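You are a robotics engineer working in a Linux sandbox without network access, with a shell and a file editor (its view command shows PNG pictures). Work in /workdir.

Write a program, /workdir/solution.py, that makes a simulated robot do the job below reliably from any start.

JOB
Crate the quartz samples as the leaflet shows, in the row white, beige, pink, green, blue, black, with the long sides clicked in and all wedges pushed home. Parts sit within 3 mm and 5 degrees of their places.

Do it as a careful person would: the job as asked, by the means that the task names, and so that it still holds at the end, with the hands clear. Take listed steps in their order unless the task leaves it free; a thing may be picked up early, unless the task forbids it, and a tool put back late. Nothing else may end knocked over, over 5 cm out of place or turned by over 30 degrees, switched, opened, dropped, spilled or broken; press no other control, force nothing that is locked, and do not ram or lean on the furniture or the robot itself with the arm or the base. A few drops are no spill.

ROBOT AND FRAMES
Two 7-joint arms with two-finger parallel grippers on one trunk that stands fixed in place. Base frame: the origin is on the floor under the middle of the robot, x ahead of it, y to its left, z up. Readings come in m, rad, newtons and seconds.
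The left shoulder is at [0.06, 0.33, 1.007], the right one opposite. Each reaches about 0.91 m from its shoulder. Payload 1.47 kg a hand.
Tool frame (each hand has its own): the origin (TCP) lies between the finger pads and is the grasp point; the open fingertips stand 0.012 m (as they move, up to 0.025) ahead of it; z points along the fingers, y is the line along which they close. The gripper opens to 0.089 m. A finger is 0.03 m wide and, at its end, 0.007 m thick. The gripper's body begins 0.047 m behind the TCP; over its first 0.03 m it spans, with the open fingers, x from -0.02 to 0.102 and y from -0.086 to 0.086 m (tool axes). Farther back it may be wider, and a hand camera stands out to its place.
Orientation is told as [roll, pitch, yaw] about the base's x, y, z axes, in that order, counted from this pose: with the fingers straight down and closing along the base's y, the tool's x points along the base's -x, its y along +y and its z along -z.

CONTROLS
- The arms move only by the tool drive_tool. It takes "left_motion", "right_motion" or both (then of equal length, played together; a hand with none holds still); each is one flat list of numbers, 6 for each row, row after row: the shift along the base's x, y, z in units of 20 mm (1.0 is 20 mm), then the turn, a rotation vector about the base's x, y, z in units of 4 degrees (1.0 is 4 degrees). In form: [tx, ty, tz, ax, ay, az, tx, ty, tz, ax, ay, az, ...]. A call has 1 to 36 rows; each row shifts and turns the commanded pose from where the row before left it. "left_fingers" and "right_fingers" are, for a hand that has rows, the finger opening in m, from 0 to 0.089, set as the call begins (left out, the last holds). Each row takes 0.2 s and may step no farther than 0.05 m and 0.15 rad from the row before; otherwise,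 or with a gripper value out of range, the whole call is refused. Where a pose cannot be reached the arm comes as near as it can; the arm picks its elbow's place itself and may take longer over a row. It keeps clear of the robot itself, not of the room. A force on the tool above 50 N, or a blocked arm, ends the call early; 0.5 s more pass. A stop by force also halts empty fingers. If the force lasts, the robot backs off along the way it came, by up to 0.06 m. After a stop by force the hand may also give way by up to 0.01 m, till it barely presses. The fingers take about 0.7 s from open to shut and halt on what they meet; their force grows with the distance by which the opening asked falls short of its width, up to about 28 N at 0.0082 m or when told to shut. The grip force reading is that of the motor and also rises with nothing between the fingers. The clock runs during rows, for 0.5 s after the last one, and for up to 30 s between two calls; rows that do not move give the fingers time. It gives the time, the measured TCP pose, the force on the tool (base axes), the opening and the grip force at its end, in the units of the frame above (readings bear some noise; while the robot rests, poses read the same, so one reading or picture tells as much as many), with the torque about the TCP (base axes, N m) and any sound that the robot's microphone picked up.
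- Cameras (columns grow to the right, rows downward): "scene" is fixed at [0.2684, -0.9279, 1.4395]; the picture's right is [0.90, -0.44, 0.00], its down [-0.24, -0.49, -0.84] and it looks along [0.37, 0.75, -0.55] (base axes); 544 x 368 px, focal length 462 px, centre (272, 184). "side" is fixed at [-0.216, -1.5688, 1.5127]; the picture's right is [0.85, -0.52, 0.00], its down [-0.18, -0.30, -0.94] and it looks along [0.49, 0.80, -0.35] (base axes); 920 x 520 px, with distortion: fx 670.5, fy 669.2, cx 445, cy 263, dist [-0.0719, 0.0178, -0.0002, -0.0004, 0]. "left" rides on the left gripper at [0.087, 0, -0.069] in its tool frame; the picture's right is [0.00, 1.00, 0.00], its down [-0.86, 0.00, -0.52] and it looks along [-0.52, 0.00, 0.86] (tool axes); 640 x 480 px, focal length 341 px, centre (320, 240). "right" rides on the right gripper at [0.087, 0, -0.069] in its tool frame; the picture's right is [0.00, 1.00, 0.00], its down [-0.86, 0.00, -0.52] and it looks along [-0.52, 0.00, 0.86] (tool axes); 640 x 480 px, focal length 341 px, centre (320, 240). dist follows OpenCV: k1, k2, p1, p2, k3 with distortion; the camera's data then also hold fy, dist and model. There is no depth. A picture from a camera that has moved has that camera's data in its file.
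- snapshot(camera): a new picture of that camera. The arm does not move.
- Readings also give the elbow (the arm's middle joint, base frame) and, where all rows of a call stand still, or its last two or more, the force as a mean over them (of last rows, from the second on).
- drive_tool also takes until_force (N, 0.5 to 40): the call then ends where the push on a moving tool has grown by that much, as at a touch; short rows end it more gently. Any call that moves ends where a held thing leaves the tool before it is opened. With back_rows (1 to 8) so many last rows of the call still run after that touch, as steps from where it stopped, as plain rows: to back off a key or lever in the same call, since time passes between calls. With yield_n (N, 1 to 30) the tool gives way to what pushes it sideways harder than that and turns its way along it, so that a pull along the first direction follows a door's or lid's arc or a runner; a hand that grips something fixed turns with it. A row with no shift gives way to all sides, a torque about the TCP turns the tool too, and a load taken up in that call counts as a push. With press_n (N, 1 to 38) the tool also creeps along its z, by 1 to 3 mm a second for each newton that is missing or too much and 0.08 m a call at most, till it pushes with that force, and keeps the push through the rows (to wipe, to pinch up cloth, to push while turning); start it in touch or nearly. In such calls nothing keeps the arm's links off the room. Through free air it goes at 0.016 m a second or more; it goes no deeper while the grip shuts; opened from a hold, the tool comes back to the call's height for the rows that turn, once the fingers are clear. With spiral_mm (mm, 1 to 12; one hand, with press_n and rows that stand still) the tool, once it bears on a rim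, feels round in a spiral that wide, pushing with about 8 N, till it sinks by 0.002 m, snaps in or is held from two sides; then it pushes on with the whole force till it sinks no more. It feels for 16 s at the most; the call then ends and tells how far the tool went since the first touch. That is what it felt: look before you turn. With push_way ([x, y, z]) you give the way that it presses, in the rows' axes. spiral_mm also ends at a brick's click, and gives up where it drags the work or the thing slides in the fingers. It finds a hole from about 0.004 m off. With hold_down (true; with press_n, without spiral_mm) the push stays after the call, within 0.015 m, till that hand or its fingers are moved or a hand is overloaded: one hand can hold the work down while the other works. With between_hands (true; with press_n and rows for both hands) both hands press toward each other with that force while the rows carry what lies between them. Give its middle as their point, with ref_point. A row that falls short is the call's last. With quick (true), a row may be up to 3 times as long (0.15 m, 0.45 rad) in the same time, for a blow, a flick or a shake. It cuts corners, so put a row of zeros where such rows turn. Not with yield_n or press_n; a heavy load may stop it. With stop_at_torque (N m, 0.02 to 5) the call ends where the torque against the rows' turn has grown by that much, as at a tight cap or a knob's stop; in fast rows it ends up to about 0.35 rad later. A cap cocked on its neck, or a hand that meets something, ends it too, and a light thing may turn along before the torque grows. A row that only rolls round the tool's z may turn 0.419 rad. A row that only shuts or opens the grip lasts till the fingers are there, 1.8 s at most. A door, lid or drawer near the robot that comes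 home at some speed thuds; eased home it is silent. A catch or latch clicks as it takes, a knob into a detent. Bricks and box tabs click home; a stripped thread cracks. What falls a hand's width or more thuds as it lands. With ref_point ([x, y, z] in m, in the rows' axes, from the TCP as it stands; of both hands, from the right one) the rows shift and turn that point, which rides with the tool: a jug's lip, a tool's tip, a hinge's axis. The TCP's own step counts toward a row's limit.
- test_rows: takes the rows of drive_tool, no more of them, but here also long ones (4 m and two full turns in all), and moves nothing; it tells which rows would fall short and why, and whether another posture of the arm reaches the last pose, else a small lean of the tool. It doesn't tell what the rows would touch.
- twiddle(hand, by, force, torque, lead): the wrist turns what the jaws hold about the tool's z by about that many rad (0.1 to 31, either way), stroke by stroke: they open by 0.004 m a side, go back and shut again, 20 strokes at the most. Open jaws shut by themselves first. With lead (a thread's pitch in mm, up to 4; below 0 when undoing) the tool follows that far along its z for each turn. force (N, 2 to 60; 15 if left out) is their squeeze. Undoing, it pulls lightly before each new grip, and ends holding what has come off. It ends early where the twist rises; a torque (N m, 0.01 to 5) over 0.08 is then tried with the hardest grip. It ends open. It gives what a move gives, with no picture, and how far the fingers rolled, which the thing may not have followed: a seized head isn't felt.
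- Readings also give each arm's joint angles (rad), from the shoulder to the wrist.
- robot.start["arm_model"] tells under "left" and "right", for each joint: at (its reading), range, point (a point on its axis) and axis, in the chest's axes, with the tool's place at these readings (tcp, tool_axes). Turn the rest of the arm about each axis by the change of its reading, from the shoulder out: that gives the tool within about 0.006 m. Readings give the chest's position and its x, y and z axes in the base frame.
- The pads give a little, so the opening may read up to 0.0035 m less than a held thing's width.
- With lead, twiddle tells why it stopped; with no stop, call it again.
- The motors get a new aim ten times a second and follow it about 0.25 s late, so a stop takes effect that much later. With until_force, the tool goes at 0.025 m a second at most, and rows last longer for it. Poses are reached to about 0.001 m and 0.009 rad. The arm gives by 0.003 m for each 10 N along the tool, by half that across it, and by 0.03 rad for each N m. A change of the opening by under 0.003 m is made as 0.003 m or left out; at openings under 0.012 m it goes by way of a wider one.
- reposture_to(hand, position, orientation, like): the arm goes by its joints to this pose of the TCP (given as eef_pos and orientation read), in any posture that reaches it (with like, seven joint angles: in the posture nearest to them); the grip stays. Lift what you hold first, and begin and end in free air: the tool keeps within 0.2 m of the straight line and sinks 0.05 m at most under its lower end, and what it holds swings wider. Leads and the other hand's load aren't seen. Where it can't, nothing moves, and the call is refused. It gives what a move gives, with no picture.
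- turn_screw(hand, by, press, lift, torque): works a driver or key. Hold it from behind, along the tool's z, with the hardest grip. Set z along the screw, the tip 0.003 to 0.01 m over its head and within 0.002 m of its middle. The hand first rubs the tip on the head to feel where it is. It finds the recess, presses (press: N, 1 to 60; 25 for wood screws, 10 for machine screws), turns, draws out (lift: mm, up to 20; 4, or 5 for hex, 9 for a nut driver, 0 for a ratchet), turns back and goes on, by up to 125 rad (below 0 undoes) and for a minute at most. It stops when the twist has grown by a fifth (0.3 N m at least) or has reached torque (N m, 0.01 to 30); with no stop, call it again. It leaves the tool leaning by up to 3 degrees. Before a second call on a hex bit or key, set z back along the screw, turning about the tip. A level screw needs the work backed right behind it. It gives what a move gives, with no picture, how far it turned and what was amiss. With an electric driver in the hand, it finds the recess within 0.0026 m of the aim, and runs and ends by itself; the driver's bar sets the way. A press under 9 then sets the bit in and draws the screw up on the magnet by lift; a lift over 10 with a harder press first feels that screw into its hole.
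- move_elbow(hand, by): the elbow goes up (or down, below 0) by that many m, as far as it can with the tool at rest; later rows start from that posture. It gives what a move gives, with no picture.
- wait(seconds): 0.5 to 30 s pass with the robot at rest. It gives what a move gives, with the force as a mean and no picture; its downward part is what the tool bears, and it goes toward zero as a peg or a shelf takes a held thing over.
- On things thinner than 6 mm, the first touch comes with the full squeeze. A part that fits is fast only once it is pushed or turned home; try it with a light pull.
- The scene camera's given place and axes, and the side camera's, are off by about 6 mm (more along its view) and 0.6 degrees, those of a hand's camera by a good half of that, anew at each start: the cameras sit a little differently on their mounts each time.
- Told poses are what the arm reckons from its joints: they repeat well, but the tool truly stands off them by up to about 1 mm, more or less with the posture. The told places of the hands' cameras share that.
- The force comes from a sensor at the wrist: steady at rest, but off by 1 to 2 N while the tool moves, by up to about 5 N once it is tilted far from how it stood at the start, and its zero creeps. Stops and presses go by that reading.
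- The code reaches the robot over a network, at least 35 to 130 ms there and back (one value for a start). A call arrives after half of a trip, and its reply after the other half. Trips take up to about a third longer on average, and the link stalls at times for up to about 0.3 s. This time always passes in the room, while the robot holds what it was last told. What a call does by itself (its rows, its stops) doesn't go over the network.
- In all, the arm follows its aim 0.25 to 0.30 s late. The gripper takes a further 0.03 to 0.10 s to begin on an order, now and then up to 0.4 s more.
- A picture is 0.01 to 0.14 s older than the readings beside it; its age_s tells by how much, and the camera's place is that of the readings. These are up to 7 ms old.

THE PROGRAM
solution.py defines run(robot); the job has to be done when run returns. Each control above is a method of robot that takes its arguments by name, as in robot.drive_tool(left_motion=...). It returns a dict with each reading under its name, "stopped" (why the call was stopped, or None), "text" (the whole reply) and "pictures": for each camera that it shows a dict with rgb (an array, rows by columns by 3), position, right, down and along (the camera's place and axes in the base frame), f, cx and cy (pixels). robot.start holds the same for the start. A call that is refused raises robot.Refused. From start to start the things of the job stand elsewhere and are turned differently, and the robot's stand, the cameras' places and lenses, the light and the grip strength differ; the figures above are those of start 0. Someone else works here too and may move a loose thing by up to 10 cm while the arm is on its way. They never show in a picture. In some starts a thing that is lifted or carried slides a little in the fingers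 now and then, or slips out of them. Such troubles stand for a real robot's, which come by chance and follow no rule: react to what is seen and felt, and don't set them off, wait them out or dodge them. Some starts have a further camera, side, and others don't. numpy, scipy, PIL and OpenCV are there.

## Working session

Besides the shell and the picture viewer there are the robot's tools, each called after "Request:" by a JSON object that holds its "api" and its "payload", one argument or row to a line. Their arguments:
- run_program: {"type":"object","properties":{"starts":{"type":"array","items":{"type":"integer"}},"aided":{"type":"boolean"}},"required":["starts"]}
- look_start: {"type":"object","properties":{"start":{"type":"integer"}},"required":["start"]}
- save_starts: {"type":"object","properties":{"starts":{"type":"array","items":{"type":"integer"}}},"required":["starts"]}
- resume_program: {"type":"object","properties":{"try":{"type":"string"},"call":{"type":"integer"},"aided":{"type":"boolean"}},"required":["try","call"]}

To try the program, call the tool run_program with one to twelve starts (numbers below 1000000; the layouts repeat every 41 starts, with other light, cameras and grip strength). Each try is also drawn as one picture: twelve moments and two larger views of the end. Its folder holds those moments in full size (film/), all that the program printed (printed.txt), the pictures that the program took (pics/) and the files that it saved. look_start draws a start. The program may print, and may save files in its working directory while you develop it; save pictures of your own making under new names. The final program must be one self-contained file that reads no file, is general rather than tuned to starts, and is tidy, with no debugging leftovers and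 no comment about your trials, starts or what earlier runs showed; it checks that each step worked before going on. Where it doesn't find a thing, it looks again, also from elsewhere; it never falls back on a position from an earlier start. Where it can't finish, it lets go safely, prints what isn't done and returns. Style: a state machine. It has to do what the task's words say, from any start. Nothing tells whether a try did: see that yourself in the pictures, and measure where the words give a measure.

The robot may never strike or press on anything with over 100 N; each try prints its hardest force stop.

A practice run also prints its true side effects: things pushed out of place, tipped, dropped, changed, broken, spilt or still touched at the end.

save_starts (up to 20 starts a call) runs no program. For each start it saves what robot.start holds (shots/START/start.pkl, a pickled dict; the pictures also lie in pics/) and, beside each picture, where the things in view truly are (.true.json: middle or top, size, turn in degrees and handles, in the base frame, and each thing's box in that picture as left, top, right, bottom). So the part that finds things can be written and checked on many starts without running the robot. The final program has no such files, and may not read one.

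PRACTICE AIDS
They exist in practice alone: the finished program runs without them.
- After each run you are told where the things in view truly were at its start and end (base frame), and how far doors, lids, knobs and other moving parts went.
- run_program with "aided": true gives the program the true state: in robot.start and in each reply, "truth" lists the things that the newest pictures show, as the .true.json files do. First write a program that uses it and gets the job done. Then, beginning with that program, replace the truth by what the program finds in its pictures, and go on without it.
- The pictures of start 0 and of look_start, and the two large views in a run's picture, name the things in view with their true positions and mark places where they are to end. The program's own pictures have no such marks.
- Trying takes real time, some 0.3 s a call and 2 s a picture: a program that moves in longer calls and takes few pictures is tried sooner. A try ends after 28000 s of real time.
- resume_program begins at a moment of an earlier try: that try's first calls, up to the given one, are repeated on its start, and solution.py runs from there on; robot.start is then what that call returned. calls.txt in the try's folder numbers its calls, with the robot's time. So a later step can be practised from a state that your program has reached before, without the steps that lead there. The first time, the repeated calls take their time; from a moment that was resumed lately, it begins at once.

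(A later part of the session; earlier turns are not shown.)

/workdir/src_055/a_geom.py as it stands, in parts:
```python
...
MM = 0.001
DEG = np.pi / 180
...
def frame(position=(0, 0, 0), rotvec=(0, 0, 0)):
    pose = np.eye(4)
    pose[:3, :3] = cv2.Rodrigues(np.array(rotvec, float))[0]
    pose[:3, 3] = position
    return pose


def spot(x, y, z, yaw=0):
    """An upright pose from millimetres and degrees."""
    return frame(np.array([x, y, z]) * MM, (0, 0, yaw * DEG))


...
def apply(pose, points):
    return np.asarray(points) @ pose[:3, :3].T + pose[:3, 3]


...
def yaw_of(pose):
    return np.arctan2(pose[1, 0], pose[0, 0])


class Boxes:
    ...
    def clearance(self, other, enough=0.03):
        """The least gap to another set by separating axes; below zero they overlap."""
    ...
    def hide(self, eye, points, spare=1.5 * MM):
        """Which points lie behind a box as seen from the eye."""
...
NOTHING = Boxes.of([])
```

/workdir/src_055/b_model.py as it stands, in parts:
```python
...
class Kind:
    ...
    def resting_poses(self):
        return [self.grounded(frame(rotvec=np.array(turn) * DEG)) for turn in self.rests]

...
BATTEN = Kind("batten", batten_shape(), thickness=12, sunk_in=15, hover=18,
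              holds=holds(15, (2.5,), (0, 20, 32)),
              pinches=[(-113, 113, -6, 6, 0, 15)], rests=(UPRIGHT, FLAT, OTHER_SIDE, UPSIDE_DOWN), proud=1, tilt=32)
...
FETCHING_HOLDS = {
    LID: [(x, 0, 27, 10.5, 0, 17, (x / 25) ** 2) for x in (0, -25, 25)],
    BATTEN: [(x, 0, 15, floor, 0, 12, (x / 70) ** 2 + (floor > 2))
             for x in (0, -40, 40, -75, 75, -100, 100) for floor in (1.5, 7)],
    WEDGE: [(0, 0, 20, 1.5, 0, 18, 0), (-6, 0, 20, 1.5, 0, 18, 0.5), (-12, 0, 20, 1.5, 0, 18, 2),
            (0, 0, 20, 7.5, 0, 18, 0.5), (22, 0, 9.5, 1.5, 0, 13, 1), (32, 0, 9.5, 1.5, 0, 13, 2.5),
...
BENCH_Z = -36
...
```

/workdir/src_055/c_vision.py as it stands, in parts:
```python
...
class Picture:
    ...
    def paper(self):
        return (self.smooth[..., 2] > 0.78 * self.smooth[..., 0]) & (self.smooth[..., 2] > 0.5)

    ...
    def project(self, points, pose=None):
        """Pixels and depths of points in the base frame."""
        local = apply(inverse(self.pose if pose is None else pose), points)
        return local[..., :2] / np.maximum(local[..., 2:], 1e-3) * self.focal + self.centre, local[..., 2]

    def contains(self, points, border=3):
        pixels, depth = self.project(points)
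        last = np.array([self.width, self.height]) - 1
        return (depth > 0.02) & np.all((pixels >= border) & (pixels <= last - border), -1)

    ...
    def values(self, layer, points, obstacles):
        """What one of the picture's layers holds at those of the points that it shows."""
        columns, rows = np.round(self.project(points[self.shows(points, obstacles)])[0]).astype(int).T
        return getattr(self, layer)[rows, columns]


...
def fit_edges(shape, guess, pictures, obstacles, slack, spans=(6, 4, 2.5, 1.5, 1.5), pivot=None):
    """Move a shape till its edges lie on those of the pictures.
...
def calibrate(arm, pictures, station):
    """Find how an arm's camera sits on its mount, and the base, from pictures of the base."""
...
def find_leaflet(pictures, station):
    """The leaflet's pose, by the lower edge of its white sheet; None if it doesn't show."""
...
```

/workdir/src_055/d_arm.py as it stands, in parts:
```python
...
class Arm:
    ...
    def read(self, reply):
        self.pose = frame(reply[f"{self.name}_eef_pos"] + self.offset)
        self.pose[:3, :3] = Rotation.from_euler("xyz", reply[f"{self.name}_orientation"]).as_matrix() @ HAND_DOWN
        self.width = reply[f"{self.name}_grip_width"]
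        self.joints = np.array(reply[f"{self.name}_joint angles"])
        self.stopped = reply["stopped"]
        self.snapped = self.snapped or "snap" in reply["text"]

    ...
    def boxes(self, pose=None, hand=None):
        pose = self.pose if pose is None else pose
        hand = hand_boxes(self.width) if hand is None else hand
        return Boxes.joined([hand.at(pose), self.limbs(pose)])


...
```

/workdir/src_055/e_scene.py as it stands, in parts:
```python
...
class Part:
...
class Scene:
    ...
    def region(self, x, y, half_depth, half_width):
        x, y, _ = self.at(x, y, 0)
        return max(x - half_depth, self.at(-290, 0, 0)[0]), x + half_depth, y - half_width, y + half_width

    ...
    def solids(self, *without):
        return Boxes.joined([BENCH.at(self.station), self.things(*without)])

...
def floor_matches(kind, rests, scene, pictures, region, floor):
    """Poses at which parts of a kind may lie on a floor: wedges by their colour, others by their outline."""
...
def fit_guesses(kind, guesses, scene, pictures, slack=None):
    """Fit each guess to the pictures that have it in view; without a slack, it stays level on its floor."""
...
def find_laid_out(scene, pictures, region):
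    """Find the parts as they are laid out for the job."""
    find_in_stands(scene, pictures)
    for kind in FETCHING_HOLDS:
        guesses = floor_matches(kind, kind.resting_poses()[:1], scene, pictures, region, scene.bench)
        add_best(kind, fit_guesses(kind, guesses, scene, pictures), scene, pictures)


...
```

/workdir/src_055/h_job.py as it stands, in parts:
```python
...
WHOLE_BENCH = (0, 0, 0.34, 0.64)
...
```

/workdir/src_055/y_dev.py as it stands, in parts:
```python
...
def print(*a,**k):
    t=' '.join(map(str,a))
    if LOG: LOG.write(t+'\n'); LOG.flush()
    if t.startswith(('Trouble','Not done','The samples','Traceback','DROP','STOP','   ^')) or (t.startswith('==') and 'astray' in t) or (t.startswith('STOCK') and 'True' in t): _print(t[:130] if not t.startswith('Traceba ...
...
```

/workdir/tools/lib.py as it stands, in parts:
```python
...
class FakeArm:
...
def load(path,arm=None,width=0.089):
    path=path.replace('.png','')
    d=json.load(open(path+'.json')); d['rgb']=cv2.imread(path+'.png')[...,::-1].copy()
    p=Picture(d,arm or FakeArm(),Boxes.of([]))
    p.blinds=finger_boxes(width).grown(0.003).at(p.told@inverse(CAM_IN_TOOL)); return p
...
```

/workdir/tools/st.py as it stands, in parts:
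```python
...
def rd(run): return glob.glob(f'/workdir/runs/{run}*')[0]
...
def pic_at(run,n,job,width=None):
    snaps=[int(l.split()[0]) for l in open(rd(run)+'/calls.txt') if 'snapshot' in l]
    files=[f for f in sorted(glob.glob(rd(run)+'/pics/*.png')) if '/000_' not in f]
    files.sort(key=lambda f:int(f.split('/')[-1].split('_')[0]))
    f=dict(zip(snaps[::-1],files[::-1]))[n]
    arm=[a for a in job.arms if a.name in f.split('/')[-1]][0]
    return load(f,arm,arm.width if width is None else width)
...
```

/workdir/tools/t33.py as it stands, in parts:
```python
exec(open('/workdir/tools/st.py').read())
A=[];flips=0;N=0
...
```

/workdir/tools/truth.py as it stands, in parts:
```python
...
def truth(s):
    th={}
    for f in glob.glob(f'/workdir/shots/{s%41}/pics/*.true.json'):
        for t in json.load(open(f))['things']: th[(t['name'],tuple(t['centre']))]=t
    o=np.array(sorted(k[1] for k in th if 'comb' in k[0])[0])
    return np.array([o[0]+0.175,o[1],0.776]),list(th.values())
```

View /workdir/view/a.png

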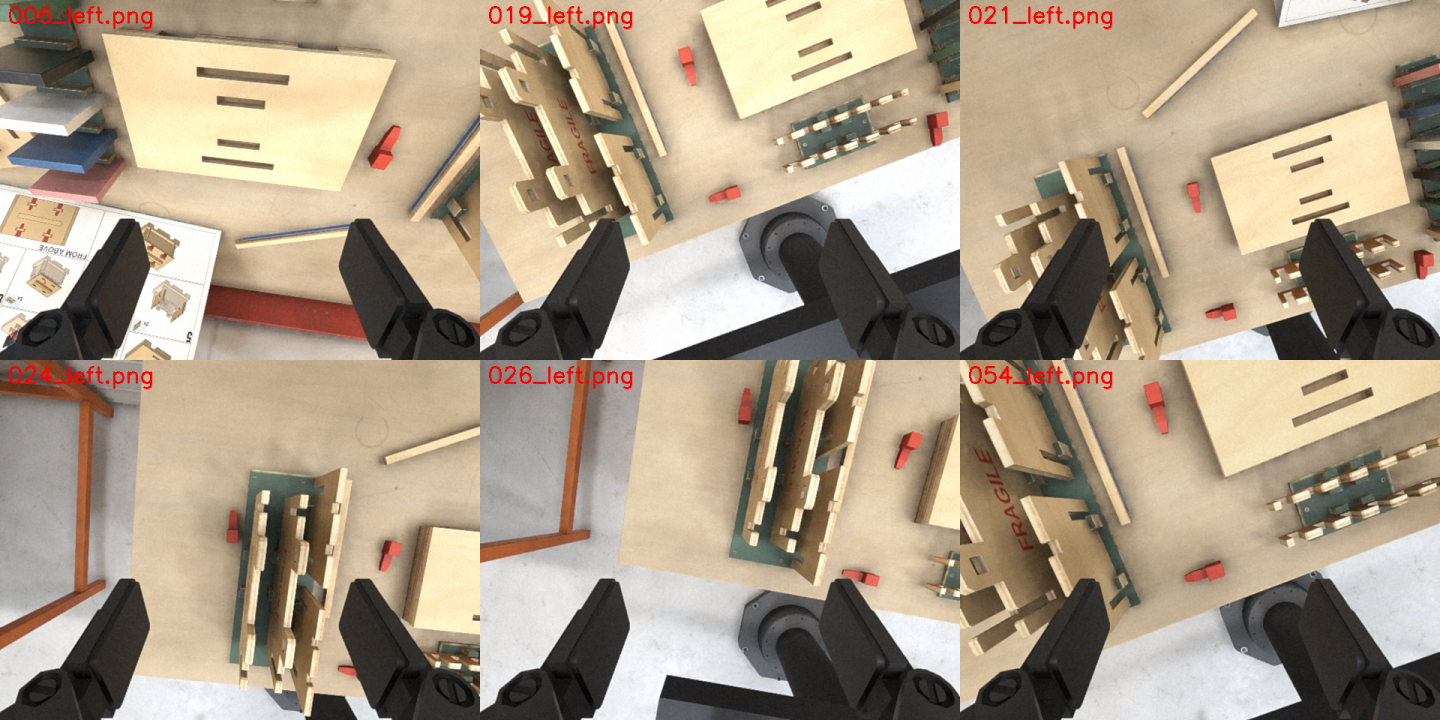

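```bash
cd /workdir; cat > tools/rep.py <<'EOF'
exec(open('/workdir/tools/st.py').read())
def replay(run,base):
    d=rd(run)
    snaps=[int(l.split()[0]) for l in open(d+'/calls.txt') if 'snapshot' in l]
    files=dict(zip(snaps,sorted([f for f in glob.glob(d+'/pics/*.png') if '/000_' not in f],key=lambda f:int(f.split('/')[-1].split('_')[0]))))
    arms={};st={}
    for n in('left','right'):
        a=arms[n]=FakeArm(); ps=[load(f,a) for f in files.values() if n in f][:5]
        st[n]=calibrate(a,ps,frame(base)); a.bias=st['left'][:3,3]-st[n][:3,3]
    def P(n,w=0.089): f=files[n]; return load(f,arms['left' if 'left' in f else 'right'],w)
    return st['left'],P,snaps
EOF
cat > tools/t34.py <<'EOF'
exec(open('/workdir/tools/rep.py').read())
station,P,snaps=replay('055_start668',(0.625,-0.03,0.776))
print(snaps)
ps=[P(n) for n in snaps[:17]]
sc=Scene(station,station,[]); sc.leaflet=find_leaflet(ps,station); print('leaflet',sc.leaflet)
find_laid_out(sc,ps,sc.region(*WHOLE_BENCH)); sc.surveyed=True
for p in sc.parts:
    if p.kind in FETCHING_HOLDS: print(p.kind.name,np.round(p.pose[:3,3]*1000),round(yaw_of(p.pose)/DEG))
sc.parts=[p for p in sc.parts if p.kind is not BATTEN]
g=floor_matches(BATTEN,BATTEN.resting_poses()[:1],sc,ps,sc.region(*WHOLE_BENCH),sc.bench)
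for f in fit_guesses(BATTEN,g,sc,ps): print(np.round(f.pose[:3,3]*1000),round(yaw_of(f.pose)/DEG),round(f.share,2),f.count,Part(BATTEN,f.pose).boxes.clearance(sc.solids()))
for xyz,yaw in(((651,236),0),((844,78),-66)):
    pose=spot(*xyz,sc.bench*1000,yaw)
    f=fit_guesses(BATTEN,[pose],sc,ps)[0]; print('true',np.round(f.pose[:3,3]*1000),round(yaw_of(f.pose)/DEG),round(f.share,2),f.count,Part(BATTEN,f.pose).boxes.clearance(sc.solids()))
    print([ (round(x.share,2),x.count) for x in [fit_edges(BATTEN.shape,f.pose,[p],sc.solids(),(1,1,1,.1,.1,.3)) for p in ps]])
EOF
python3 tools/t34.py 2>&1 | grep -v "   stand"; sed -n 295,465p src/c_vision.py
```

```text
[4, 6, 8, 10, 12, 14, 16, 18, 20, 23, 25, 27, 29, 31, 33, 35, 37, 41, 43, 45, 47, 49, 52, 54, 56, 59, 61, 63, 65, 68, 70, 73, 75, 77, 79, 81, 83, 85, 87, 90, 92, 94, 96, 99, 101, 103, 105, 107, 109, 112, 114, 117, 119, 121, 124, 127, 129, 132, 134, 136, 138, 142, 144, 148, 150, 152, 154, 159, 161, 165, 167, 169, 171, 176, 178, 183, 185, 187, 190, 195, 197, 200, 202, 204, 206, 210, 212]
leaflet [[ 0.5296  0.0324 -0.8476  0.7536]
 [-0.0172  0.9995  0.0275 -0.0008]
 [ 0.848   0.      0.5299  0.7523]
 [ 0.      0.      0.      1.    ]]
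   found lid 0.74 1580
   found batten 0.71 783
   found wedge 0.63 1239
   found wedge 0.64 822
   found wedge 0.63 737
   found wedge 0.79 143
lid [ 644. -426.  739.] 14
batten [651. 236. 740.] 0
wedge [665. 147. 739.] 173
wedge [443. 156. 739.] 88
wedge [ 433. -184.  739.] 171
wedge [658. 405. 739.] 5
[651. 236. 740.] 0 0.71 783 0.000197692695149191
[671. 236. 740.] -1 0.59 794 0.00024635927474816674
[634. 236. 740.] -1 0.61 756 0.00013928574680496797
[611. 236. 740.] -1 0.55 735 0.00019306666917232734
[693. 236. 740.] 0 0.55 761 0.0002352505698906618
true [651. 236. 740.] 0 0.71 785 0.00019764843334311305
[(0.8, 76), (0.8, 116), (0.85, 75), (0.0, 0), (0.0, 0), (0.58, 98), (0.58, 98), (0.81, 42), (0.72, 39), (0.58, 22), (0.0, 0), (0.78, 58), (0.82, 59), (0.82, 102), (0.06, 1), (0.0, 0), (0.0, 0)]
true [844.  78. 739.] -66 0.0 0 -3.122502256758253e-17
[(0.0, 0), (0.0, 0), (0.0, 0), (0.0, 0), (0.0, 0), (0.0, 0), (0.0, 0), (0.0, 0), (0.0, 0), (0.0, 0), (0.0, 0), (0.0, 0), (0.0, 0), (0.0, 0), (0.0, 0), (0.0, 0), (0.0, 0)]

def top_face(shape, rest):
    """Points and directions along the outline of a resting shape's main top face, and its height."""
    points, normals = apply(rest, shape.points), shape.normals @ rest[:3, :3].T
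    upward = normals[..., 2].max(1) > 0.99
    levels, counts = np.unique(points[upward, 2].round(4), return_counts=True)
    level = levels[counts >= 0.8 * counts.max()].max()
    on_top = upward & (np.abs(points[:, 2] - level) < 1e-4)
    return points[on_top, :2], shape.tangents[on_top] @ rest[:3, :3].T, level


def outline_matches(shape, rest, pictures, region, obstacles, yaws, count, plane=None, cell=0.002):
    """Poses at which the outline of a shape's top face best matches the pictures.

    rest is the shape's pose on a level floor; region is x0, x1, y0, y1 and that floor's height.
    With a plane, the region is in its frame, and the top face lies in it.
    """
    points, tangents, level = top_face(shape, rest)
    x0, x1, y0, y1, floor = region
    plane = frame((floor + level) * UP) if plane is None else plane
    xs, ys = np.meshgrid(np.arange(x0, x1, cell), np.arange(y0, y1, cell))
    pad = int(np.linalg.norm(points, axis=1).max() / cell) + 2
    edges = edge_map(pictures, apply(plane, np.dstack([xs, ys, np.zeros(xs.shape)])), obstacles)
    edges = np.pad(edges, ((0, 0), (pad, pad), (pad, pad)))
    best, best_yaw = np.zeros(xs.shape, np.float32), np.zeros(xs.shape)
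    for yaw in yaws:
        score = np.zeros(xs.shape, np.float32)
        cells = np.round(points @ frame(rotvec=(0, 0, yaw))[:2, :2].T / cell).astype(int) + pad
        for (i, j), angle in zip(cells, 2 * (np.arctan2(tangents[:, 1], tangents[:, 0]) + yaw)):
            window = edges[:, j:j + xs.shape[0], i:i + xs.shape[1]]
            score -= math.cos(angle) * window[0] + math.sin(angle) * window[1]
        best_yaw[score > best] = yaw
        best = np.maximum(best, score)
    found = []
    for _ in range(count):
        j, i = np.unravel_index(best.argmax(), best.shape)
        found.append(plane @ frame((xs[j, i], ys[j, i], -level), (0, 0, best_yaw[j, i])) @ rest)
        best[np.hypot(xs - xs[j, i], ys - ys[j, i]) < 0.02] = 0
    return found


def lines_in_space(pictures, room, known):
    """End points and weights of the straight edges in a room that several pictures show and no known thing has."""
    found = [np.zeros((0, 2, 3))]
    for first, second in itertools.combinations(pictures, 2):
        rays, across = first.rays(first.lines), second.rays(second.lines)
        normals = unit(np.cross(across[:, 0], across[:, 1]))
        i, j = np.nonzero(np.abs(unit(np.cross(rays[:, 0], rays[:, 1])) @ normals.T) < 0.98)
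        depths = (normals[j] @ (second.eye - first.eye))[:, None] / ((rays[i] * normals[j, None]).sum(2) + 1e-12)
        ends = first.eye + depths[..., None] * rays[i]
        inside = (depths > 0.05).all(1) & room.contain(ends.mean(1))
        ends, lines = ends[inside], second.lines[j[inside]]
        start, stop = second.project(ends)[0].transpose(1, 0, 2)
        run = (stop - start)[:, None]
        shares = np.clip(((lines - start[:, None]) * run).sum(2) / ((run ** 2).sum(2) + 1e-9), 0, 1)
        ends = ends[:, :1] + shares[..., None] * (ends[:, 1:] - ends[:, :1])
        found.append(ends[np.linalg.norm(ends[:, 1] - ends[:, 0], axis=1) > 14 * MM])
    ends = np.concatenate(found)
    points = ends[:, :1] + np.linspace(0.05, 0.95, 7)[:, None] * (ends[:, 1:] - ends[:, :1])
    witnesses = np.zeros(len(ends))
    for picture in pictures:
        pixels, inside = picture.project(points)[0], picture.contains(points)
        columns, rows = np.moveaxis(np.round(np.where(inside[..., None], pixels, 0)).astype(int), 2, 0)
        along = np.abs((picture.line_map[rows, columns] * unit(pixels[:, -1:] - pixels[:, :1])).sum(2))
        witnesses += (along > 0.995).mean(1) > 0.7
    weights = np.linalg.norm(ends[:, 1] - ends[:, 0], axis=1) * (witnesses - 1.8) ** 2 * (witnesses > 1)
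    lines = []
    for index in np.argsort(-weights)[:3000]:
        if len(lines) < 80 and weights[index] and known.contain(points[index]).mean() < 0.6 and not any(
                np.linalg.norm(np.cross(ends[index] - start, unit(end - start)), axis=1).max() < 3 * MM
                for (start, end), _ in lines):
            lines.append((ends[index], weights[index]))
    return lines


def planes_through(lines, size):
    """Frames of the planes through the strongest lines in which other lines nearby run along the x or the y axis."""
    ends, weights = np.array([ends for ends, _ in lines]), np.array([weight for _, weight in lines])
    ways, middles, chosen = unit(ends[:, 1] - ends[:, 0]), ends.mean(1), []
    for middle, way in list(zip(middles, ways))[:20]:
        sideways, rated = np.where(np.abs(ways @ way)[:, None] > 0.7, middles - middle, ways), []
        for normal in filter(np.any, unit(np.cross(way, np.vstack([np.cross(UP, way), sideways])))):
            plane = frame(middle)
            plane[:3, :3] = np.c_[way, np.cross(normal, way), normal]
            local, along = apply(inverse(plane), ends), np.abs(ways @ plane[:3, :2]) > 0.995
            nearby = np.linalg.norm(local, axis=2).max(1) < 1.1 * size
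            members = nearby & along.any(1) & (np.abs(local[..., 2]).max(1) < 3 * MM)
            rated.append((np.sqrt((weights * members) ** 2 @ along).sum(), members, plane))
        fresh = 0
        for _, members, plane in sorted(rated, key=lambda entry: -entry[0]):
            if fresh < 2 and all((members & ~others).any() for others, _ in chosen):
                chosen.append((members, plane))
                fresh += 1
    return [plane for _, plane in chosen]


def askew_matches(kind, pictures, room, known):
    """Poses in a room, however tilted, at which a flat face of a kind of part may be."""
    size, guesses = np.linalg.norm(kind.shape.high - kind.shape.low), []
    lines = [(ends, weight) for ends, weight in lines_in_space(pictures, room, known.grown(3 * MM))
             if np.linalg.norm(ends[1] - ends[0]) < 1.1 * size]
    for plane in planes_through(lines, size) if lines else ():
        for side in (plane, plane @ frame(rotvec=(np.pi, 0, 0))):
            facing = [picture for picture in pictures if unit(picture.eye - side[:3, 3]) @ side[:3, 2] > 0.15]
            for rest in kind.resting_poses() if facing else ():
                guesses += outline_matches(kind.shape, rest, facing, (-size, size, -size, size, 0), known.grown(-MM),
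                                           np.arange(4) * np.pi / 2, 2, side)
    return guesses


def slack_on_floor(pose, shift, turn):
    """Slack for a fit in which a part slides and turns on a level floor."""
    upright = np.abs(pose[2, :3]) > 0.7
    return np.r_[np.where(upright, 0.7, shift), np.where(upright, turn, 0.5)]


def red_patches(picture, floor, obstacles):
    """Where on a floor the wedge-sized red patches are that no known thing accounts for."""
    _, labels, stats, _ = cv2.connectedComponentsWithStats(picture.red.astype(np.uint8))
    patches = []
    for label in np.nonzero(stats[1:, 4] > 25)[0] + 1:
        pixels = np.argwhere(labels == label)[:, ::-1]
        sample = picture.on_level(pixels[::max(1, len(pixels) // 150)], floor + 9 * MM)
        free = sample[~obstacles.hide(picture.eye, sample)]
        if len(free) > 0.2 * len(sample):
            area = len(pixels) * len(free) / len(sample) * (picture.project(free.mean(0))[1] / picture.focal) ** 2
            if 120 < area / MM ** 2 < 2600 and np.linalg.norm(free - free.mean(0), axis=1).max() < 0.07:
                patches.append(free)
    return patches


def wedge_matches(patch, picture, rest, floor, obstacles):
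    """The two poses, both resting as given, at which a wedge best covers a red patch and nothing else."""
    beyond = picture.eye + 1.5 * (patch - picture.eye)
    scored = []
    for yaw in np.arange(0, 360, 15) * DEG:
        pose = frame((0, 0, floor), (0, 0, yaw)) @ rest
        centre = apply(pose, np.array([10, 0, 8.5]) * MM)
        pose = shifted(pose, picture.on_level(picture.project(patch)[0].mean(0), centre[2])[0] - centre)
        red = skin_values([picture], "red", WEDGE.shape, pose, obstacles)
        covered = WEDGE.shape.boxes.at(pose).hide(picture.eye, beyond).mean()
        scored.append((covered * red.sum() / max(len(red), 1), pose))
    scored.sort(key=lambda match: -match[0])
    best = scored[0][1]
    return [best, next(pose for _, pose in scored if np.linalg.norm(step_between(best, pose)[1]) > 1)]


def find_leaflet(pictures, station):
    """The leaflet's pose, by the lower edge of its white sheet; None if it doesn't show."""
    xs, ys = np.meshgrid(np.arange(0, 400, 4), np.arange(-700, 300, 4))
    points = apply(station, np.dstack([xs, ys, np.full(xs.shape, BENCH_Z + 13)]).reshape(-1, 3) * MM)
    white, views = np.zeros((2, len(points)), np.float32)
    for picture in pictures:
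        seen = picture.contains(points)
        seen[seen] = ~picture.blinds.hide(picture.eye, points[seen])
        columns, rows = np.round(picture.project(points[seen])[0]).astype(int).T
        white[seen] += 2.0 * picture.paper[rows, columns] - 1
        views[seen] += 1
    white = (white / np.maximum(views, 1)).reshape(xs.shape)
    best = (0.3, None)
    for yaw in range(-30, 31, 2):
        kernel = np.zeros((131, 81), np.float32)
        for across, reach, weight in ((5, 250, -1), (5, 210, 2), (-9, 250, -1)):
            for x, y, _ in apply(spot(0, 0, 0, yaw), [(across, along, 0) for along in range(-reach, reach + 1, 10)]):
                kernel[65 + round(y / 4), 40 + round(x / 4)] += weight / 100
        score = cv2.filter2D(white, -1, kernel, borderType=cv2.BORDER_CONSTANT)
        score[:, :25] = 0
        if score.max() > best[0]:
            best = (score.max(), spot(xs.flat[score.argmax()], ys.flat[score.argmax()], BENCH_Z, yaw))
    return None if best[1] is None else station @ best[1] @ LEAFLET_LEAN
```

```bash
cd /workdir; grep -n -A6 "^LEAFLET" src/b_model.py; grep -n "leaflet" src/*.py | grep -v "leaflet_steps\|leaflet's"; cat > tools/t35.py <<'EOF'
exec(open('/workdir/tools/rep.py').read())
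station,P,snaps=replay('055_start668',(0.625,-0.03,0.776))
ps=[P(n) for n in snaps[:17]]
L=find_leaflet(ps,station)
xs, ys = np.meshgrid(np.arange(0, 400, 4), np.arange(-700, 300, 4))
points = apply(station, np.dstack([xs, ys, np.full(xs.shape, BENCH_Z + 13)]).reshape(-1, 3) * MM)
white, views = np.zeros((2, len(points)), np.float32)
for picture in ps:
    seen = picture.contains(points)
    seen[seen] = ~picture.blinds.hide(picture.eye, points[seen])
    columns, rows = np.round(picture.project(points[seen])[0]).astype(int).T
    white[seen] += 2.0 * picture.paper[rows, columns] - 1
    views[seen] += 1
white = (white / np.maximum(views, 1)).reshape(xs.shape)
w=cv2.resize(np.uint8(127+127*white),None,fx=3.84,fy=3.84,interpolation=0); w=np.dstack([w]*3)
ims=[]
for i in (1,4,6,13,15,16):
    p=ps[i]; im=p.rgb[...,::-1].copy(); im[p.paper]=(im[p.paper]*0.5+np.array([127,0,127])).astype(np.uint8); ims.append(cv2.resize(im,(427,320)))
im=np.vstack([np.hstack(ims[i:i+2]) for i in (0,2,4)])
cv2.imwrite('view/a.png',np.hstack([im,w[:960]]))
EOF
python3 tools/t35.py
```

```text
224:LEAFLET = leaflet_shape()
225:LEAFLET_LEAN = frame((0, 0, 13 * MM), (0, -58 * DEG, 0))
226-
227-# The samples in the order of their row, each with its colour as a share of the base's.
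228-ROW = {"white": (0.77, 0.78, 0.87), "beige": (0.64, 0.56, 0.50), "pink": (0.69, 0.54, 0.59),
229-       "green": (0.39, 0.46, 0.45), "blue": (0.38, 0.44, 0.58), "black": (0.34, 0.35, 0.40)}
230-
231-# Where the crate's base is sought: x0, x1, y0, y1 and the height of its top, in the robot's frame; and its turns.
src/a_geom.py:1:"""Crate six quartz samples as the leaflet shows.
src/b_model.py:149:def leaflet_shape():
src/b_model.py:150:    """The leaflet as if it lay flat, from the middle of its lower edge."""
src/b_model.py:224:LEAFLET = leaflet_shape()
src/c_vision.py:442:def find_leaflet(pictures, station):
src/e_scene.py:74:    leaflet: np.ndarray = None
src/e_scene.py:91:        if self.leaflet is not None:
src/e_scene.py:92:            sets.append(LEAFLET.boxes.at(self.leaflet))
src/f_plan.py:254:    now, later = scene.things(part), replace(later, leaflet=None).things(part)
src/h_job.py:242:        scene.leaflet = find_leaflet(pictures, scene.station)
```

View /workdir/view/a.png

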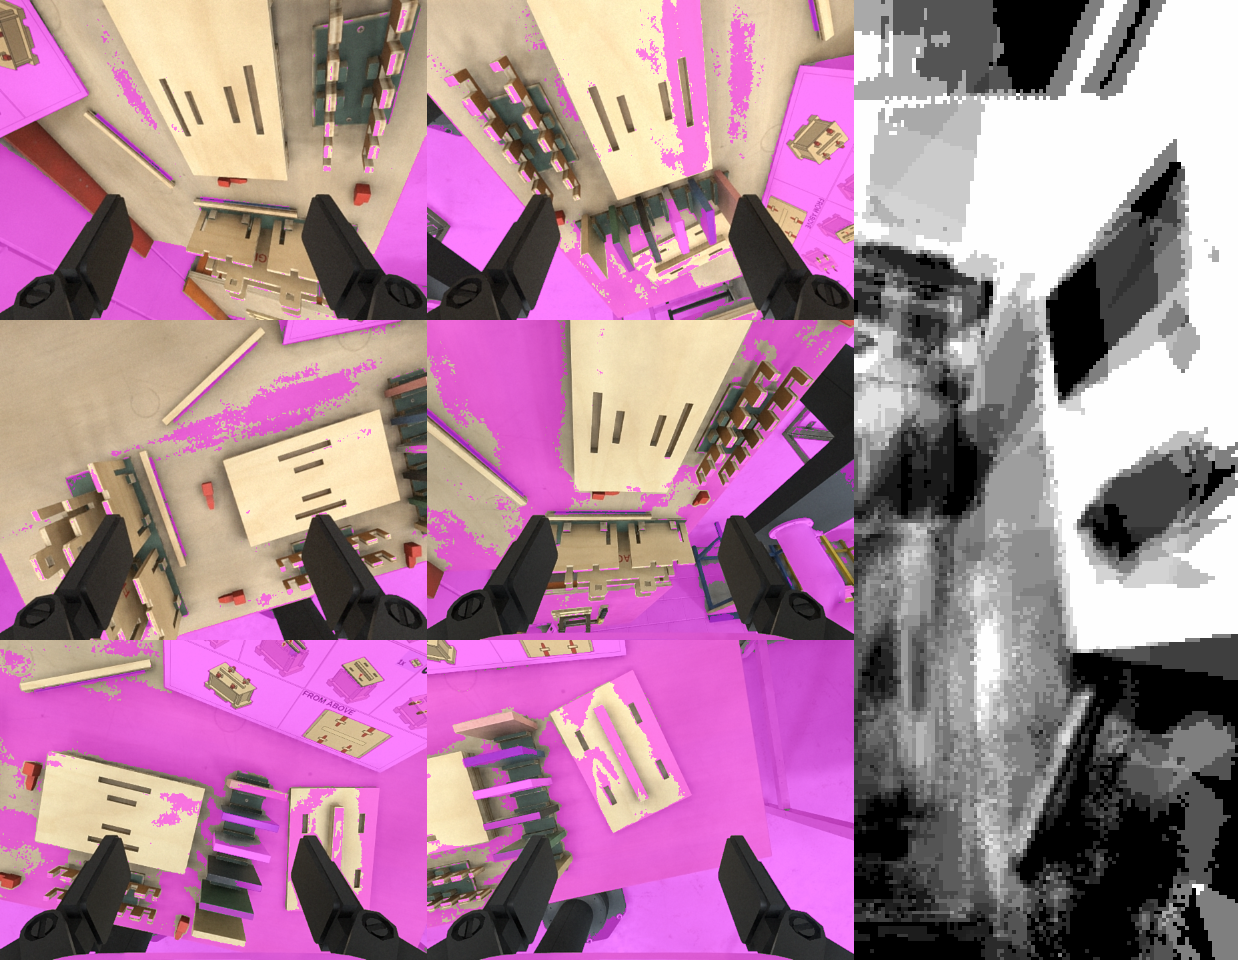

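```bash
cd /workdir; cat tools/truth.py; cat tools/st.py; sed -n 149,156p src/b_model.py; ls shots | tr '\n' ' '; for d in runs/*; do n=$(ls $d/pics 2>/dev/null | grep -c "^0[0-4][0-9]_\(left\|right\).png"); [ $n -ge 15 ] && echo -n "${d#runs/} "; done
```

```text
import json,glob,numpy as np
def truth(s):
    th={}
    for f in glob.glob(f'/workdir/shots/{s%41}/pics/*.true.json'):
        for t in json.load(open(f))['things']: th[(t['name'],tuple(t['centre']))]=t
    o=np.array(sorted(k[1] for k in th if 'comb' in k[0])[0])
    return np.array([o[0]+0.175,o[1],0.776]),list(th.values())
exec(open('/workdir/tools/lib.py').read())
import io,re,types
class Upk(pickle.Unpickler):
    def persistent_load(s,i): return None if i=='robot' else {k.name:k for k in (COMB,SAMPLE,SIDE,END,BATTEN,LID,WEDGE)}[i[1:]]
    def find_class(s,m,n): return globals()[n] if m=='devmod' else super().find_class(m,n)
def rd(run): return glob.glob(f'/workdir/runs/{run}*')[0]
def state(run,n):
    st=pickle.load(open(rd(run)+'/states.pkl','rb')); return types.SimpleNamespace(name=st[n][0],**Upk(io.BytesIO(st[n][1])).load())
def pic_at(run,n,job,width=None):
    snaps=[int(l.split()[0]) for l in open(rd(run)+'/calls.txt') if 'snapshot' in l]
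    files=[f for f in sorted(glob.glob(rd(run)+'/pics/*.png')) if '/000_' not in f]
    files.sort(key=lambda f:int(f.split('/')[-1].split('_')[0]))
    f=dict(zip(snaps[::-1],files[::-1]))[n]
    arm=[a for a in job.arms if a.name in f.split('/')[-1]][0]
    return load(f,arm,arm.width if width is None else width)
def mmdeg(v): return (np.array(v)/np.repeat([MM,DEG],3)).round(2)
def leaflet_shape():
    """The leaflet as if it lay flat, from the middle of its lower edge."""
    edges = prism(oblong(148.5, 0, 297, 420), 0, 0, "xyz")
    return Shape([edge for edge in edges if edge[2][1][2] > 0], [(-12, 297, -210, 210, -6, 0)])


UPRIGHT, FLAT, OTHER_SIDE, UPSIDE_DOWN = (0, 0, 0), (90, 0, 0), (-90, 0, 0), (180, 0, 0)

0 1 10 11 12 13 14 15 16 17 18 19 2 20 21 22 23 24 25 26 27 28 29 3 30 31 32 33 34 35 36 37 38 39 4 5 6 7 8 9 005_start8 006_start8 007_start29 007_start8 009_start12 009_start18 009_start22 009_start25 009_start3 009_start33 009_start34 010_start36 011_start3 019_start12 019_start25 020_start0 020_start12 020_start29 022_start0 022_start12 022_start38 022_start8 024_start40 030_start83 033_start100 033_start104 033_start96 033_start97 035_start101 035_start114 035_start137 035_start145 038_start205 038_start220 038_start231 038_start237 038_start248 038_start268 039_start301 039_start306 039_start314 039_start317 039_start320 039_start325 039_start331 039_start338 039_start345 039_start359 039_start364 039_start375 040_start306 040_start325 041_start402 041_start411 041_start419 041_start427 041_start433 041_start446 042_start446 046_start452 046_start463 046_start470 046_start481 046_start489 046_start497 047_start470 049_start503 049_start518 049_start526 049_start534 049_start549 050_start556 050_start565 050_start572 050_start581 050_start592 050_start601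 050_start612 051_start534 051_start565 054_start565 055_start621 055_start634 055_start647 055_start659 055_start668 055_start676 
```

```bash
cd /workdir; cat > tools/t36.py <<'EOF'
exec(open('/workdir/tools/st.py').read())
from multiprocessing import Pool
def survey_pics(d):
    fs=sorted([f for f in glob.glob(d+'/pics/*.png') if '/000_' not in f and ('left' in f or 'right' in f)],key=lambda f:int(f.split('/')[-1].split('_')[0]))[:17]
    return [load(f) for f in fs],fs
RUNS={int(d.split('start')[1]):d for d in sorted(glob.glob('/workdir/runs/0[345]*')) if len(glob.glob(d+'/pics/0[0-4][0-9]_[lr]*.png'))>=15}
def one(s):
    ps,fs=survey_pics(RUNS[s]); station=frame(truth(s)[0])
    L=find_leaflet(ps,station)
    out=f'{s:4d} lay {s%41:2d} '+('None' if L is None else f'{(L[0,3]-station[0,3])*1000:4.0f} {(L[1,3]-station[1,3])*1000:5.0f} {np.degrees(np.arctan2(-L[0,1],L[1,1])):4.0f}')
    def blue(pts,arm):
        v=[p.values('smooth',pts,NOTHING) for p,f in zip(ps,fs) if arm in f]
        v=[np.median(x,0) for x in v if len(x)>8]
        if not v: return '   -   '
        r=[x[2]/x[0] for x in v]; return f'{min(r):.2f}-{max(r):.2f}/{np.median([x[2] for x in v]):.2f}'
    base=apply(station,np.array([(x,y,0) for x in (-60,0,60) for y in range(-120,121,20)])*MM)
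    bench=apply(station,np.array([(x,y,BENCH_Z) for x in (115,135,155) for y in range(-120,201,20)])*MM)
    for arm in('left','right'):
        out+=f' | base {blue(base,arm)} bench {blue(bench,arm)}'
        if L is not None: out+=' paper '+blue(apply(L,np.array([(x,y,0) for x in (6,12) for y in range(-190,191,10)])*MM),arm)
    return out
if __name__=='__main__':
    with Pool(4) as p:
        for o in p.map(one,sorted(RUNS,key=lambda s:s%41)): print(o)
EOF
nproc; python3 tools/t36.py
```

```text
2
 205 lay  0  232  -300    6 | base 0.72-0.86/0.85 bench 0.75-0.77/0.75 paper 0.85-0.96/1.03 | base 0.71-0.75/0.84 bench 0.78-0.80/0.75 paper 0.98-0.99/1.05
  83 lay  1  192  -184   -4 | base 0.64-0.72/0.79 bench 0.68-0.71/0.70 paper 0.77-0.88/0.96 | base 0.65-0.70/0.77 bench 0.71-0.73/0.70 paper 0.87-0.91/0.94
 411 lay  1  196  -184   -4 | base 0.63-0.65/0.78 bench 0.66-0.72/0.66 paper 0.85-0.88/0.96 | base 0.64-0.66/0.75 bench 0.70-0.73/0.67 paper 0.87-0.90/0.97
 452 lay  1  200  -180   -4 | base 0.38-0.48/0.60 bench 0.38-0.40/0.52 paper 0.50-0.59/0.74 | base 0.63-0.67/0.75 bench 0.69-0.72/0.68 paper 0.88-0.90/0.98
 534 lay  1  200  -180   -4 | base 0.60-0.63/0.75 bench 0.67-0.69/0.67 paper 0.82-0.86/0.99 | base 0.58-0.61/0.71 bench 0.64-0.67/0.62 paper 0.82-0.84/0.95
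 248 lay  2  188  -244    4 | base 0.60-0.66/0.77 bench 0.64-0.68/0.67 paper 0.81-0.85/0.89 | base 0.62-0.66/0.74 bench 0.67-0.69/0.62 paper 0.83-0.88/0.92
 331 lay  3  176  -320   10 | base 0.65-0.69/0.81 bench 0.69-0.74/0.67 paper 0.61-0.90/0.75 | base 0.63-0.67/0.77 bench 0.71-0.74/0.67 paper 0.75-0.93/0.98
 659 lay  3  176  -316   10 | base 0.58-0.63/0.75 bench 0.61-0.64/0.60 paper 0.57-0.79/0.70 | base 0.60-0.68/0.76 bench 0.64-0.67/0.64 paper 0.77-0.82/0.92
 497 lay  5  188  -264    4 | base 0.60-0.68/0.77 bench 0.61-0.65/0.64 paper 0.74-0.84/0.89 | base 0.59-0.66/0.71 bench 0.62-0.65/0.61 paper 0.76-0.84/0.91
 375 lay  6  236  -236   -2 | base 0.63-0.69/0.80 bench 0.68-0.71/0.68 paper 0.85-0.90/0.98 | base 0.60-0.70/0.74 bench 0.66-0.70/0.71 paper 0.86-0.89/1.01
 621 lay  6  228  -256   -2 | base 0.61-0.67/0.78 bench 0.67-0.71/0.69 paper 0.69-0.86/0.97 | base 0.62-0.67/0.77 bench 0.70-0.72/0.71 paper 0.74-0.89/1.04
 581 lay  7  232  -252   -2 | base 0.68-0.72/0.81 bench 0.69-0.71/0.70 paper 0.84-0.88/0.98 | base 0.55-0.65/0.73 bench 0.58-0.62/0.67 paper 0.78-0.80/0.92
 419 lay  9  192  -324   -4 | base 0.56-0.62/0.75 bench 0.58-0.63/0.60 paper 0.70-0.78/0.89 | base 0.57-0.59/0.73 bench 0.62-0.64/0.61 paper 0.77-0.79/0.93
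 338 lay 10  188  -288    8 | base 0.64-0.71/0.81 bench 0.68-0.72/0.69 paper 0.88-0.90/1.03 | base 0.61-0.72/0.75 bench 0.69-0.71/0.70 paper 0.86-0.90/0.97
 503 lay 11  212  -316   -2 | base 0.64-0.73/0.82 bench 0.69-0.72/0.73 paper 0.86-0.97/1.01 | base 0.60-0.71/0.74 bench 0.67-0.69/0.69 paper 0.87-0.92/1.05
 463 lay 12  204  -224   -8 | base 0.60-0.63/0.75 bench 0.66-0.69/0.68 paper 0.82-0.83/0.92 | base 0.63-0.66/0.77 bench 0.72-0.73/0.71 paper 0.82-0.90/1.02
 668 lay 12 None | base 0.71-0.82/0.86 bench 0.76-0.79/0.76 | base 0.74-0.81/0.86 bench 0.82-0.83/0.77
  96 lay 14  200  -320    6 | base 0.64-0.69/0.79 bench 0.66-0.69/0.67 paper 0.69-0.86/0.88 | base 0.65-0.73/0.79 bench 0.71-0.74/0.69 paper 0.88-0.91/0.97
 137 lay 14  396    84   -0 | base 0.70-0.76/0.83 bench 0.74-0.77/0.70 paper 0.71-0.71/0.60 | base 0.74-0.78/0.86 bench 0.78-0.79/0.74 paper 0.72-0.74/0.51
 301 lay 14  200  -304    6 | base 0.67-0.71/0.82 bench 0.72-0.74/0.73 paper 0.89-0.91/0.90 | base 0.67-0.71/0.83 bench 0.71-0.73/0.73 paper 0.88-0.91/0.91
  97 lay 15  208  -272    6 | base 0.60-0.64/0.78 bench 0.65-0.70/0.66 paper 0.85-0.87/1.07 | base 0.60-0.62/0.73 bench 0.64-0.67/0.63 paper 0.84-0.86/0.98
 220 lay 15  212  -260    6 | base 0.62-0.66/0.79 bench 0.67-0.72/0.67 paper 0.89-0.91/1.09 | base 0.57-0.60/0.73 bench 0.62-0.66/0.62 paper 0.82-0.86/0.97
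 549 lay 16  164  -256   -2 | base 0.61-0.68/0.78 bench 0.64-0.68/0.67 paper 0.78-0.79/0.84 | base 0.62-0.75/0.76 bench 0.68-0.71/0.69 paper 0.84-0.89/0.98
 345 lay 17  204  -152   -2 | base 0.69-0.74/0.85 bench 0.75-0.79/0.75 paper 0.93-0.96/1.02 | base 0.62-0.66/0.76 bench 0.65-0.71/0.66 paper 0.85-0.87/0.93
 427 lay 17  204  -144   -2 | base 0.61-0.73/0.78 bench 0.62-0.65/0.70 paper 0.77-0.90/0.95 | base 0.58-0.65/0.74 bench 0.62-0.64/0.65 paper 0.79-0.81/0.92
 100 lay 18  224  -268   -2 | base 0.66-0.70/0.80 bench 0.68-0.72/0.69 paper 0.89-0.92/1.02 | base 0.62-0.67/0.75 bench 0.67-0.70/0.67 paper 0.87-0.89/1.02
 592 lay 18  224  -268   -2 | base 0.65-0.77/0.81 bench 0.67-0.70/0.70 paper 0.89-0.90/1.04 | base 0.56-0.66/0.73 bench 0.60-0.63/0.61 paper 0.81-0.83/0.96
 101 lay 19  200  -244    2 | base 0.61-0.66/0.77 bench 0.67-0.70/0.67 paper 0.68-0.86/0.94 | base 0.60-0.62/0.74 bench 0.65-0.68/0.65 paper 0.74-0.84/0.92
 306 lay 19  200  -252    2 | base 0.71-0.77/0.83 bench 0.75-0.77/0.73 paper 0.79-0.94/0.99 | base 0.58-0.63/0.75 bench 0.65-0.66/0.67 paper 0.80-0.82/0.91
 470 lay 19  204  -256    2 | base 0.63-0.74/0.79 bench 0.66-0.68/0.70 paper 0.81-0.84/0.94 | base 0.64-0.69/0.79 bench 0.66-0.67/0.70 paper 0.82-0.85/0.93
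 634 lay 19  200  -260    2 | base 0.68-0.74/0.84 bench 0.73-0.76/0.73 paper 0.76-0.93/0.96 | base 0.62-0.69/0.77 bench 0.67-0.69/0.69 paper 0.85-0.87/0.99
 676 lay 20  192  -308   -4 | base 0.66-0.71/0.81 bench 0.73-0.76/0.72 paper 0.75-0.92/0.94 | base 0.66-0.71/0.77 bench 0.74-0.75/0.72 paper 0.91-0.98/1.07
 104 lay 22  236  -152    2 | base 0.66-0.70/0.82 bench 0.74-0.77/0.72 paper 0.91-0.95/1.05 | base 0.70-0.72/0.83 bench 0.75-0.80/0.73 paper 0.97-1.00/1.12
 145 lay 22  228  -152    2 | base 0.69-0.74/0.83 bench 0.74-0.75/0.72 paper 0.89-0.95/1.03 | base 0.58-0.63/0.75 bench 0.61-0.62/0.66 paper 0.78-0.81/0.96
 268 lay 22  232  -168    2 | base 0.70-0.76/0.84 bench 0.75-0.78/0.74 paper 0.93-0.96/1.04 | base 0.64-0.69/0.78 bench 0.69-0.71/0.69 paper 0.87-0.95/1.04
 433 lay 23  196  -292   -4 | base 0.65-0.75/0.80 bench 0.72-0.75/0.72 paper 0.87-0.91/0.92 | base 0.63-0.65/0.75 bench 0.70-0.72/0.69 paper 0.88-0.91/1.02
 556 lay 23  192  -284   -4 | base 0.71-0.80/0.85 bench 0.72-0.75/0.76 paper 0.90-0.97/1.00 | base 0.67-0.88/0.80 bench 0.73-0.74/0.75 paper 0.86-0.98/0.96
 231 lay 26  156  -260    6 | base 0.69-0.75/0.84 bench 0.75-0.78/0.72 paper 0.79-0.94/0.88 | base 0.68-0.72/0.79 bench 0.74-0.76/0.70 paper 0.87-0.95/0.95
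 518 lay 26  152  -240    6 | base 0.58-0.62/0.76 bench 0.63-0.65/0.66 paper 0.75-0.78/0.87 | base 0.59-0.64/0.74 bench 0.65-0.67/0.64 paper 0.59-0.83/0.88
 314 lay 27  216  -196   -2 | base 0.69-0.75/0.84 bench 0.72-0.75/0.71 paper 0.93-0.94/1.04 | base 0.64-0.72/0.78 bench 0.68-0.71/0.65 paper 0.87-0.94/0.98
 601 lay 27  220  -204   -0 | base 0.61-0.67/0.77 bench 0.64-0.67/0.67 paper 0.83-0.85/0.97 | base 0.55-0.64/0.72 bench 0.58-0.61/0.61 paper 0.76-0.79/0.90
 317 lay 30  188  -136   -2 | base 0.68-0.76/0.84 bench 0.71-0.73/0.79 paper 0.86-0.96/0.98 | base 0.68-0.77/0.81 bench 0.73-0.75/0.74 paper 0.90-0.94/1.01
 481 lay 30  180  -136   -2 | base 0.65-0.68/0.79 bench 0.70-0.72/0.72 paper 0.84-0.89/0.86 | base 0.60-0.65/0.76 bench 0.66-0.67/0.68 paper 0.83-0.86/0.99
 359 lay 31  192  -144  -12 | base 0.63-0.69/0.81 bench 0.68-0.71/0.73 paper 0.76-0.86/0.91 | base 0.63-0.67/0.76 bench 0.68-0.70/0.68 paper 0.79-0.87/0.91
 114 lay 32  216  -208    4 | base 0.67-0.72/0.83 bench 0.70-0.74/0.69 paper 0.85-0.91/0.98 | base 0.65-0.77/0.81 bench 0.71-0.74/0.69 paper 0.93-0.96/1.05
 237 lay 32  216  -208    4 | base 0.65-0.78/0.82 bench 0.70-0.72/0.69 paper 0.88-0.97/1.05 | base 0.64-0.70/0.80 bench 0.67-0.71/0.66 paper 0.84-0.87/0.92
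 565 lay 32  212  -196    4 | base 0.62-0.70/0.78 bench 0.64-0.67/0.65 paper 0.66-0.83/0.92 | base 0.59-0.63/0.77 bench 0.64-0.67/0.65 paper 0.73-0.84/0.93
 647 lay 32  216  -216    4 | base 0.66-0.74/0.82 bench 0.71-0.74/0.69 paper 0.90-0.91/0.98 | base 0.66-0.72/0.79 bench 0.70-0.73/0.69 paper 0.90-0.97/1.04
 320 lay 33  188  -320    6 | base 0.59-0.67/0.78 bench 0.62-0.65/0.69 paper 0.78-0.79/0.95 | base 0.56-0.61/0.75 bench 0.63-0.65/0.66 paper 0.80-0.81/0.95
 402 lay 33  188  -328    6 | base 0.64-0.69/0.78 bench 0.67-0.69/0.67 paper 0.83-0.85/0.96 | base 0.57-0.61/0.73 bench 0.63-0.67/0.63 paper 0.82-0.84/0.96
 526 lay 34  224  -300    2 | base 0.62-0.69/0.79 bench 0.67-0.70/0.71 paper 0.83-0.90/0.95 | base 0.65-0.71/0.78 bench 0.74-0.75/0.71 paper 0.92-0.93/1.04
 364 lay 36  200  -164    4 | base 0.63-0.72/0.80 bench 0.69-0.72/0.73 paper 0.82-0.87/0.88 | base 0.62-0.64/0.77 bench 0.68-0.70/0.71 paper 0.85-0.87/0.96
 446 lay 36  196  -160    4 | base 0.65-0.69/0.81 bench 0.70-0.72/0.74 paper 0.85-0.88/0.91 | base 0.62-0.69/0.79 bench 0.67-0.69/0.70 paper 0.81-0.85/0.91
 325 lay 38  172  -368    8 | base 0.65-0.72/0.80 bench 0.69-0.71/0.70 paper 0.73-0.87/0.95 | base 0.59-0.64/0.74 bench 0.65-0.68/0.63 paper 0.58-0.84/0.83
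 489 lay 38  396    -8   -0 | base 0.70-0.77/0.85 bench 0.73-0.75/0.77 paper 0.68-0.69/0.54 | base 0.71-0.75/0.84 bench 0.77-0.80/0.74 paper 0.72-0.73/0.52
 612 lay 38  176  -380    8 | base 0.62-0.64/0.77 bench 0.66-0.70/0.63 paper 0.70-0.86/0.86 | base 0.67-0.69/0.79 bench 0.74-0.76/0.67 paper 0.74-0.95/0.92
 572 lay 39  196  -248  -14 | base 0.59-0.63/0.76 bench 0.65-0.68/0.67 paper 0.82-0.85/0.97 | base 0.64-0.66/0.77 bench 0.69-0.72/0.65 paper 0.86-0.89/0.93
```

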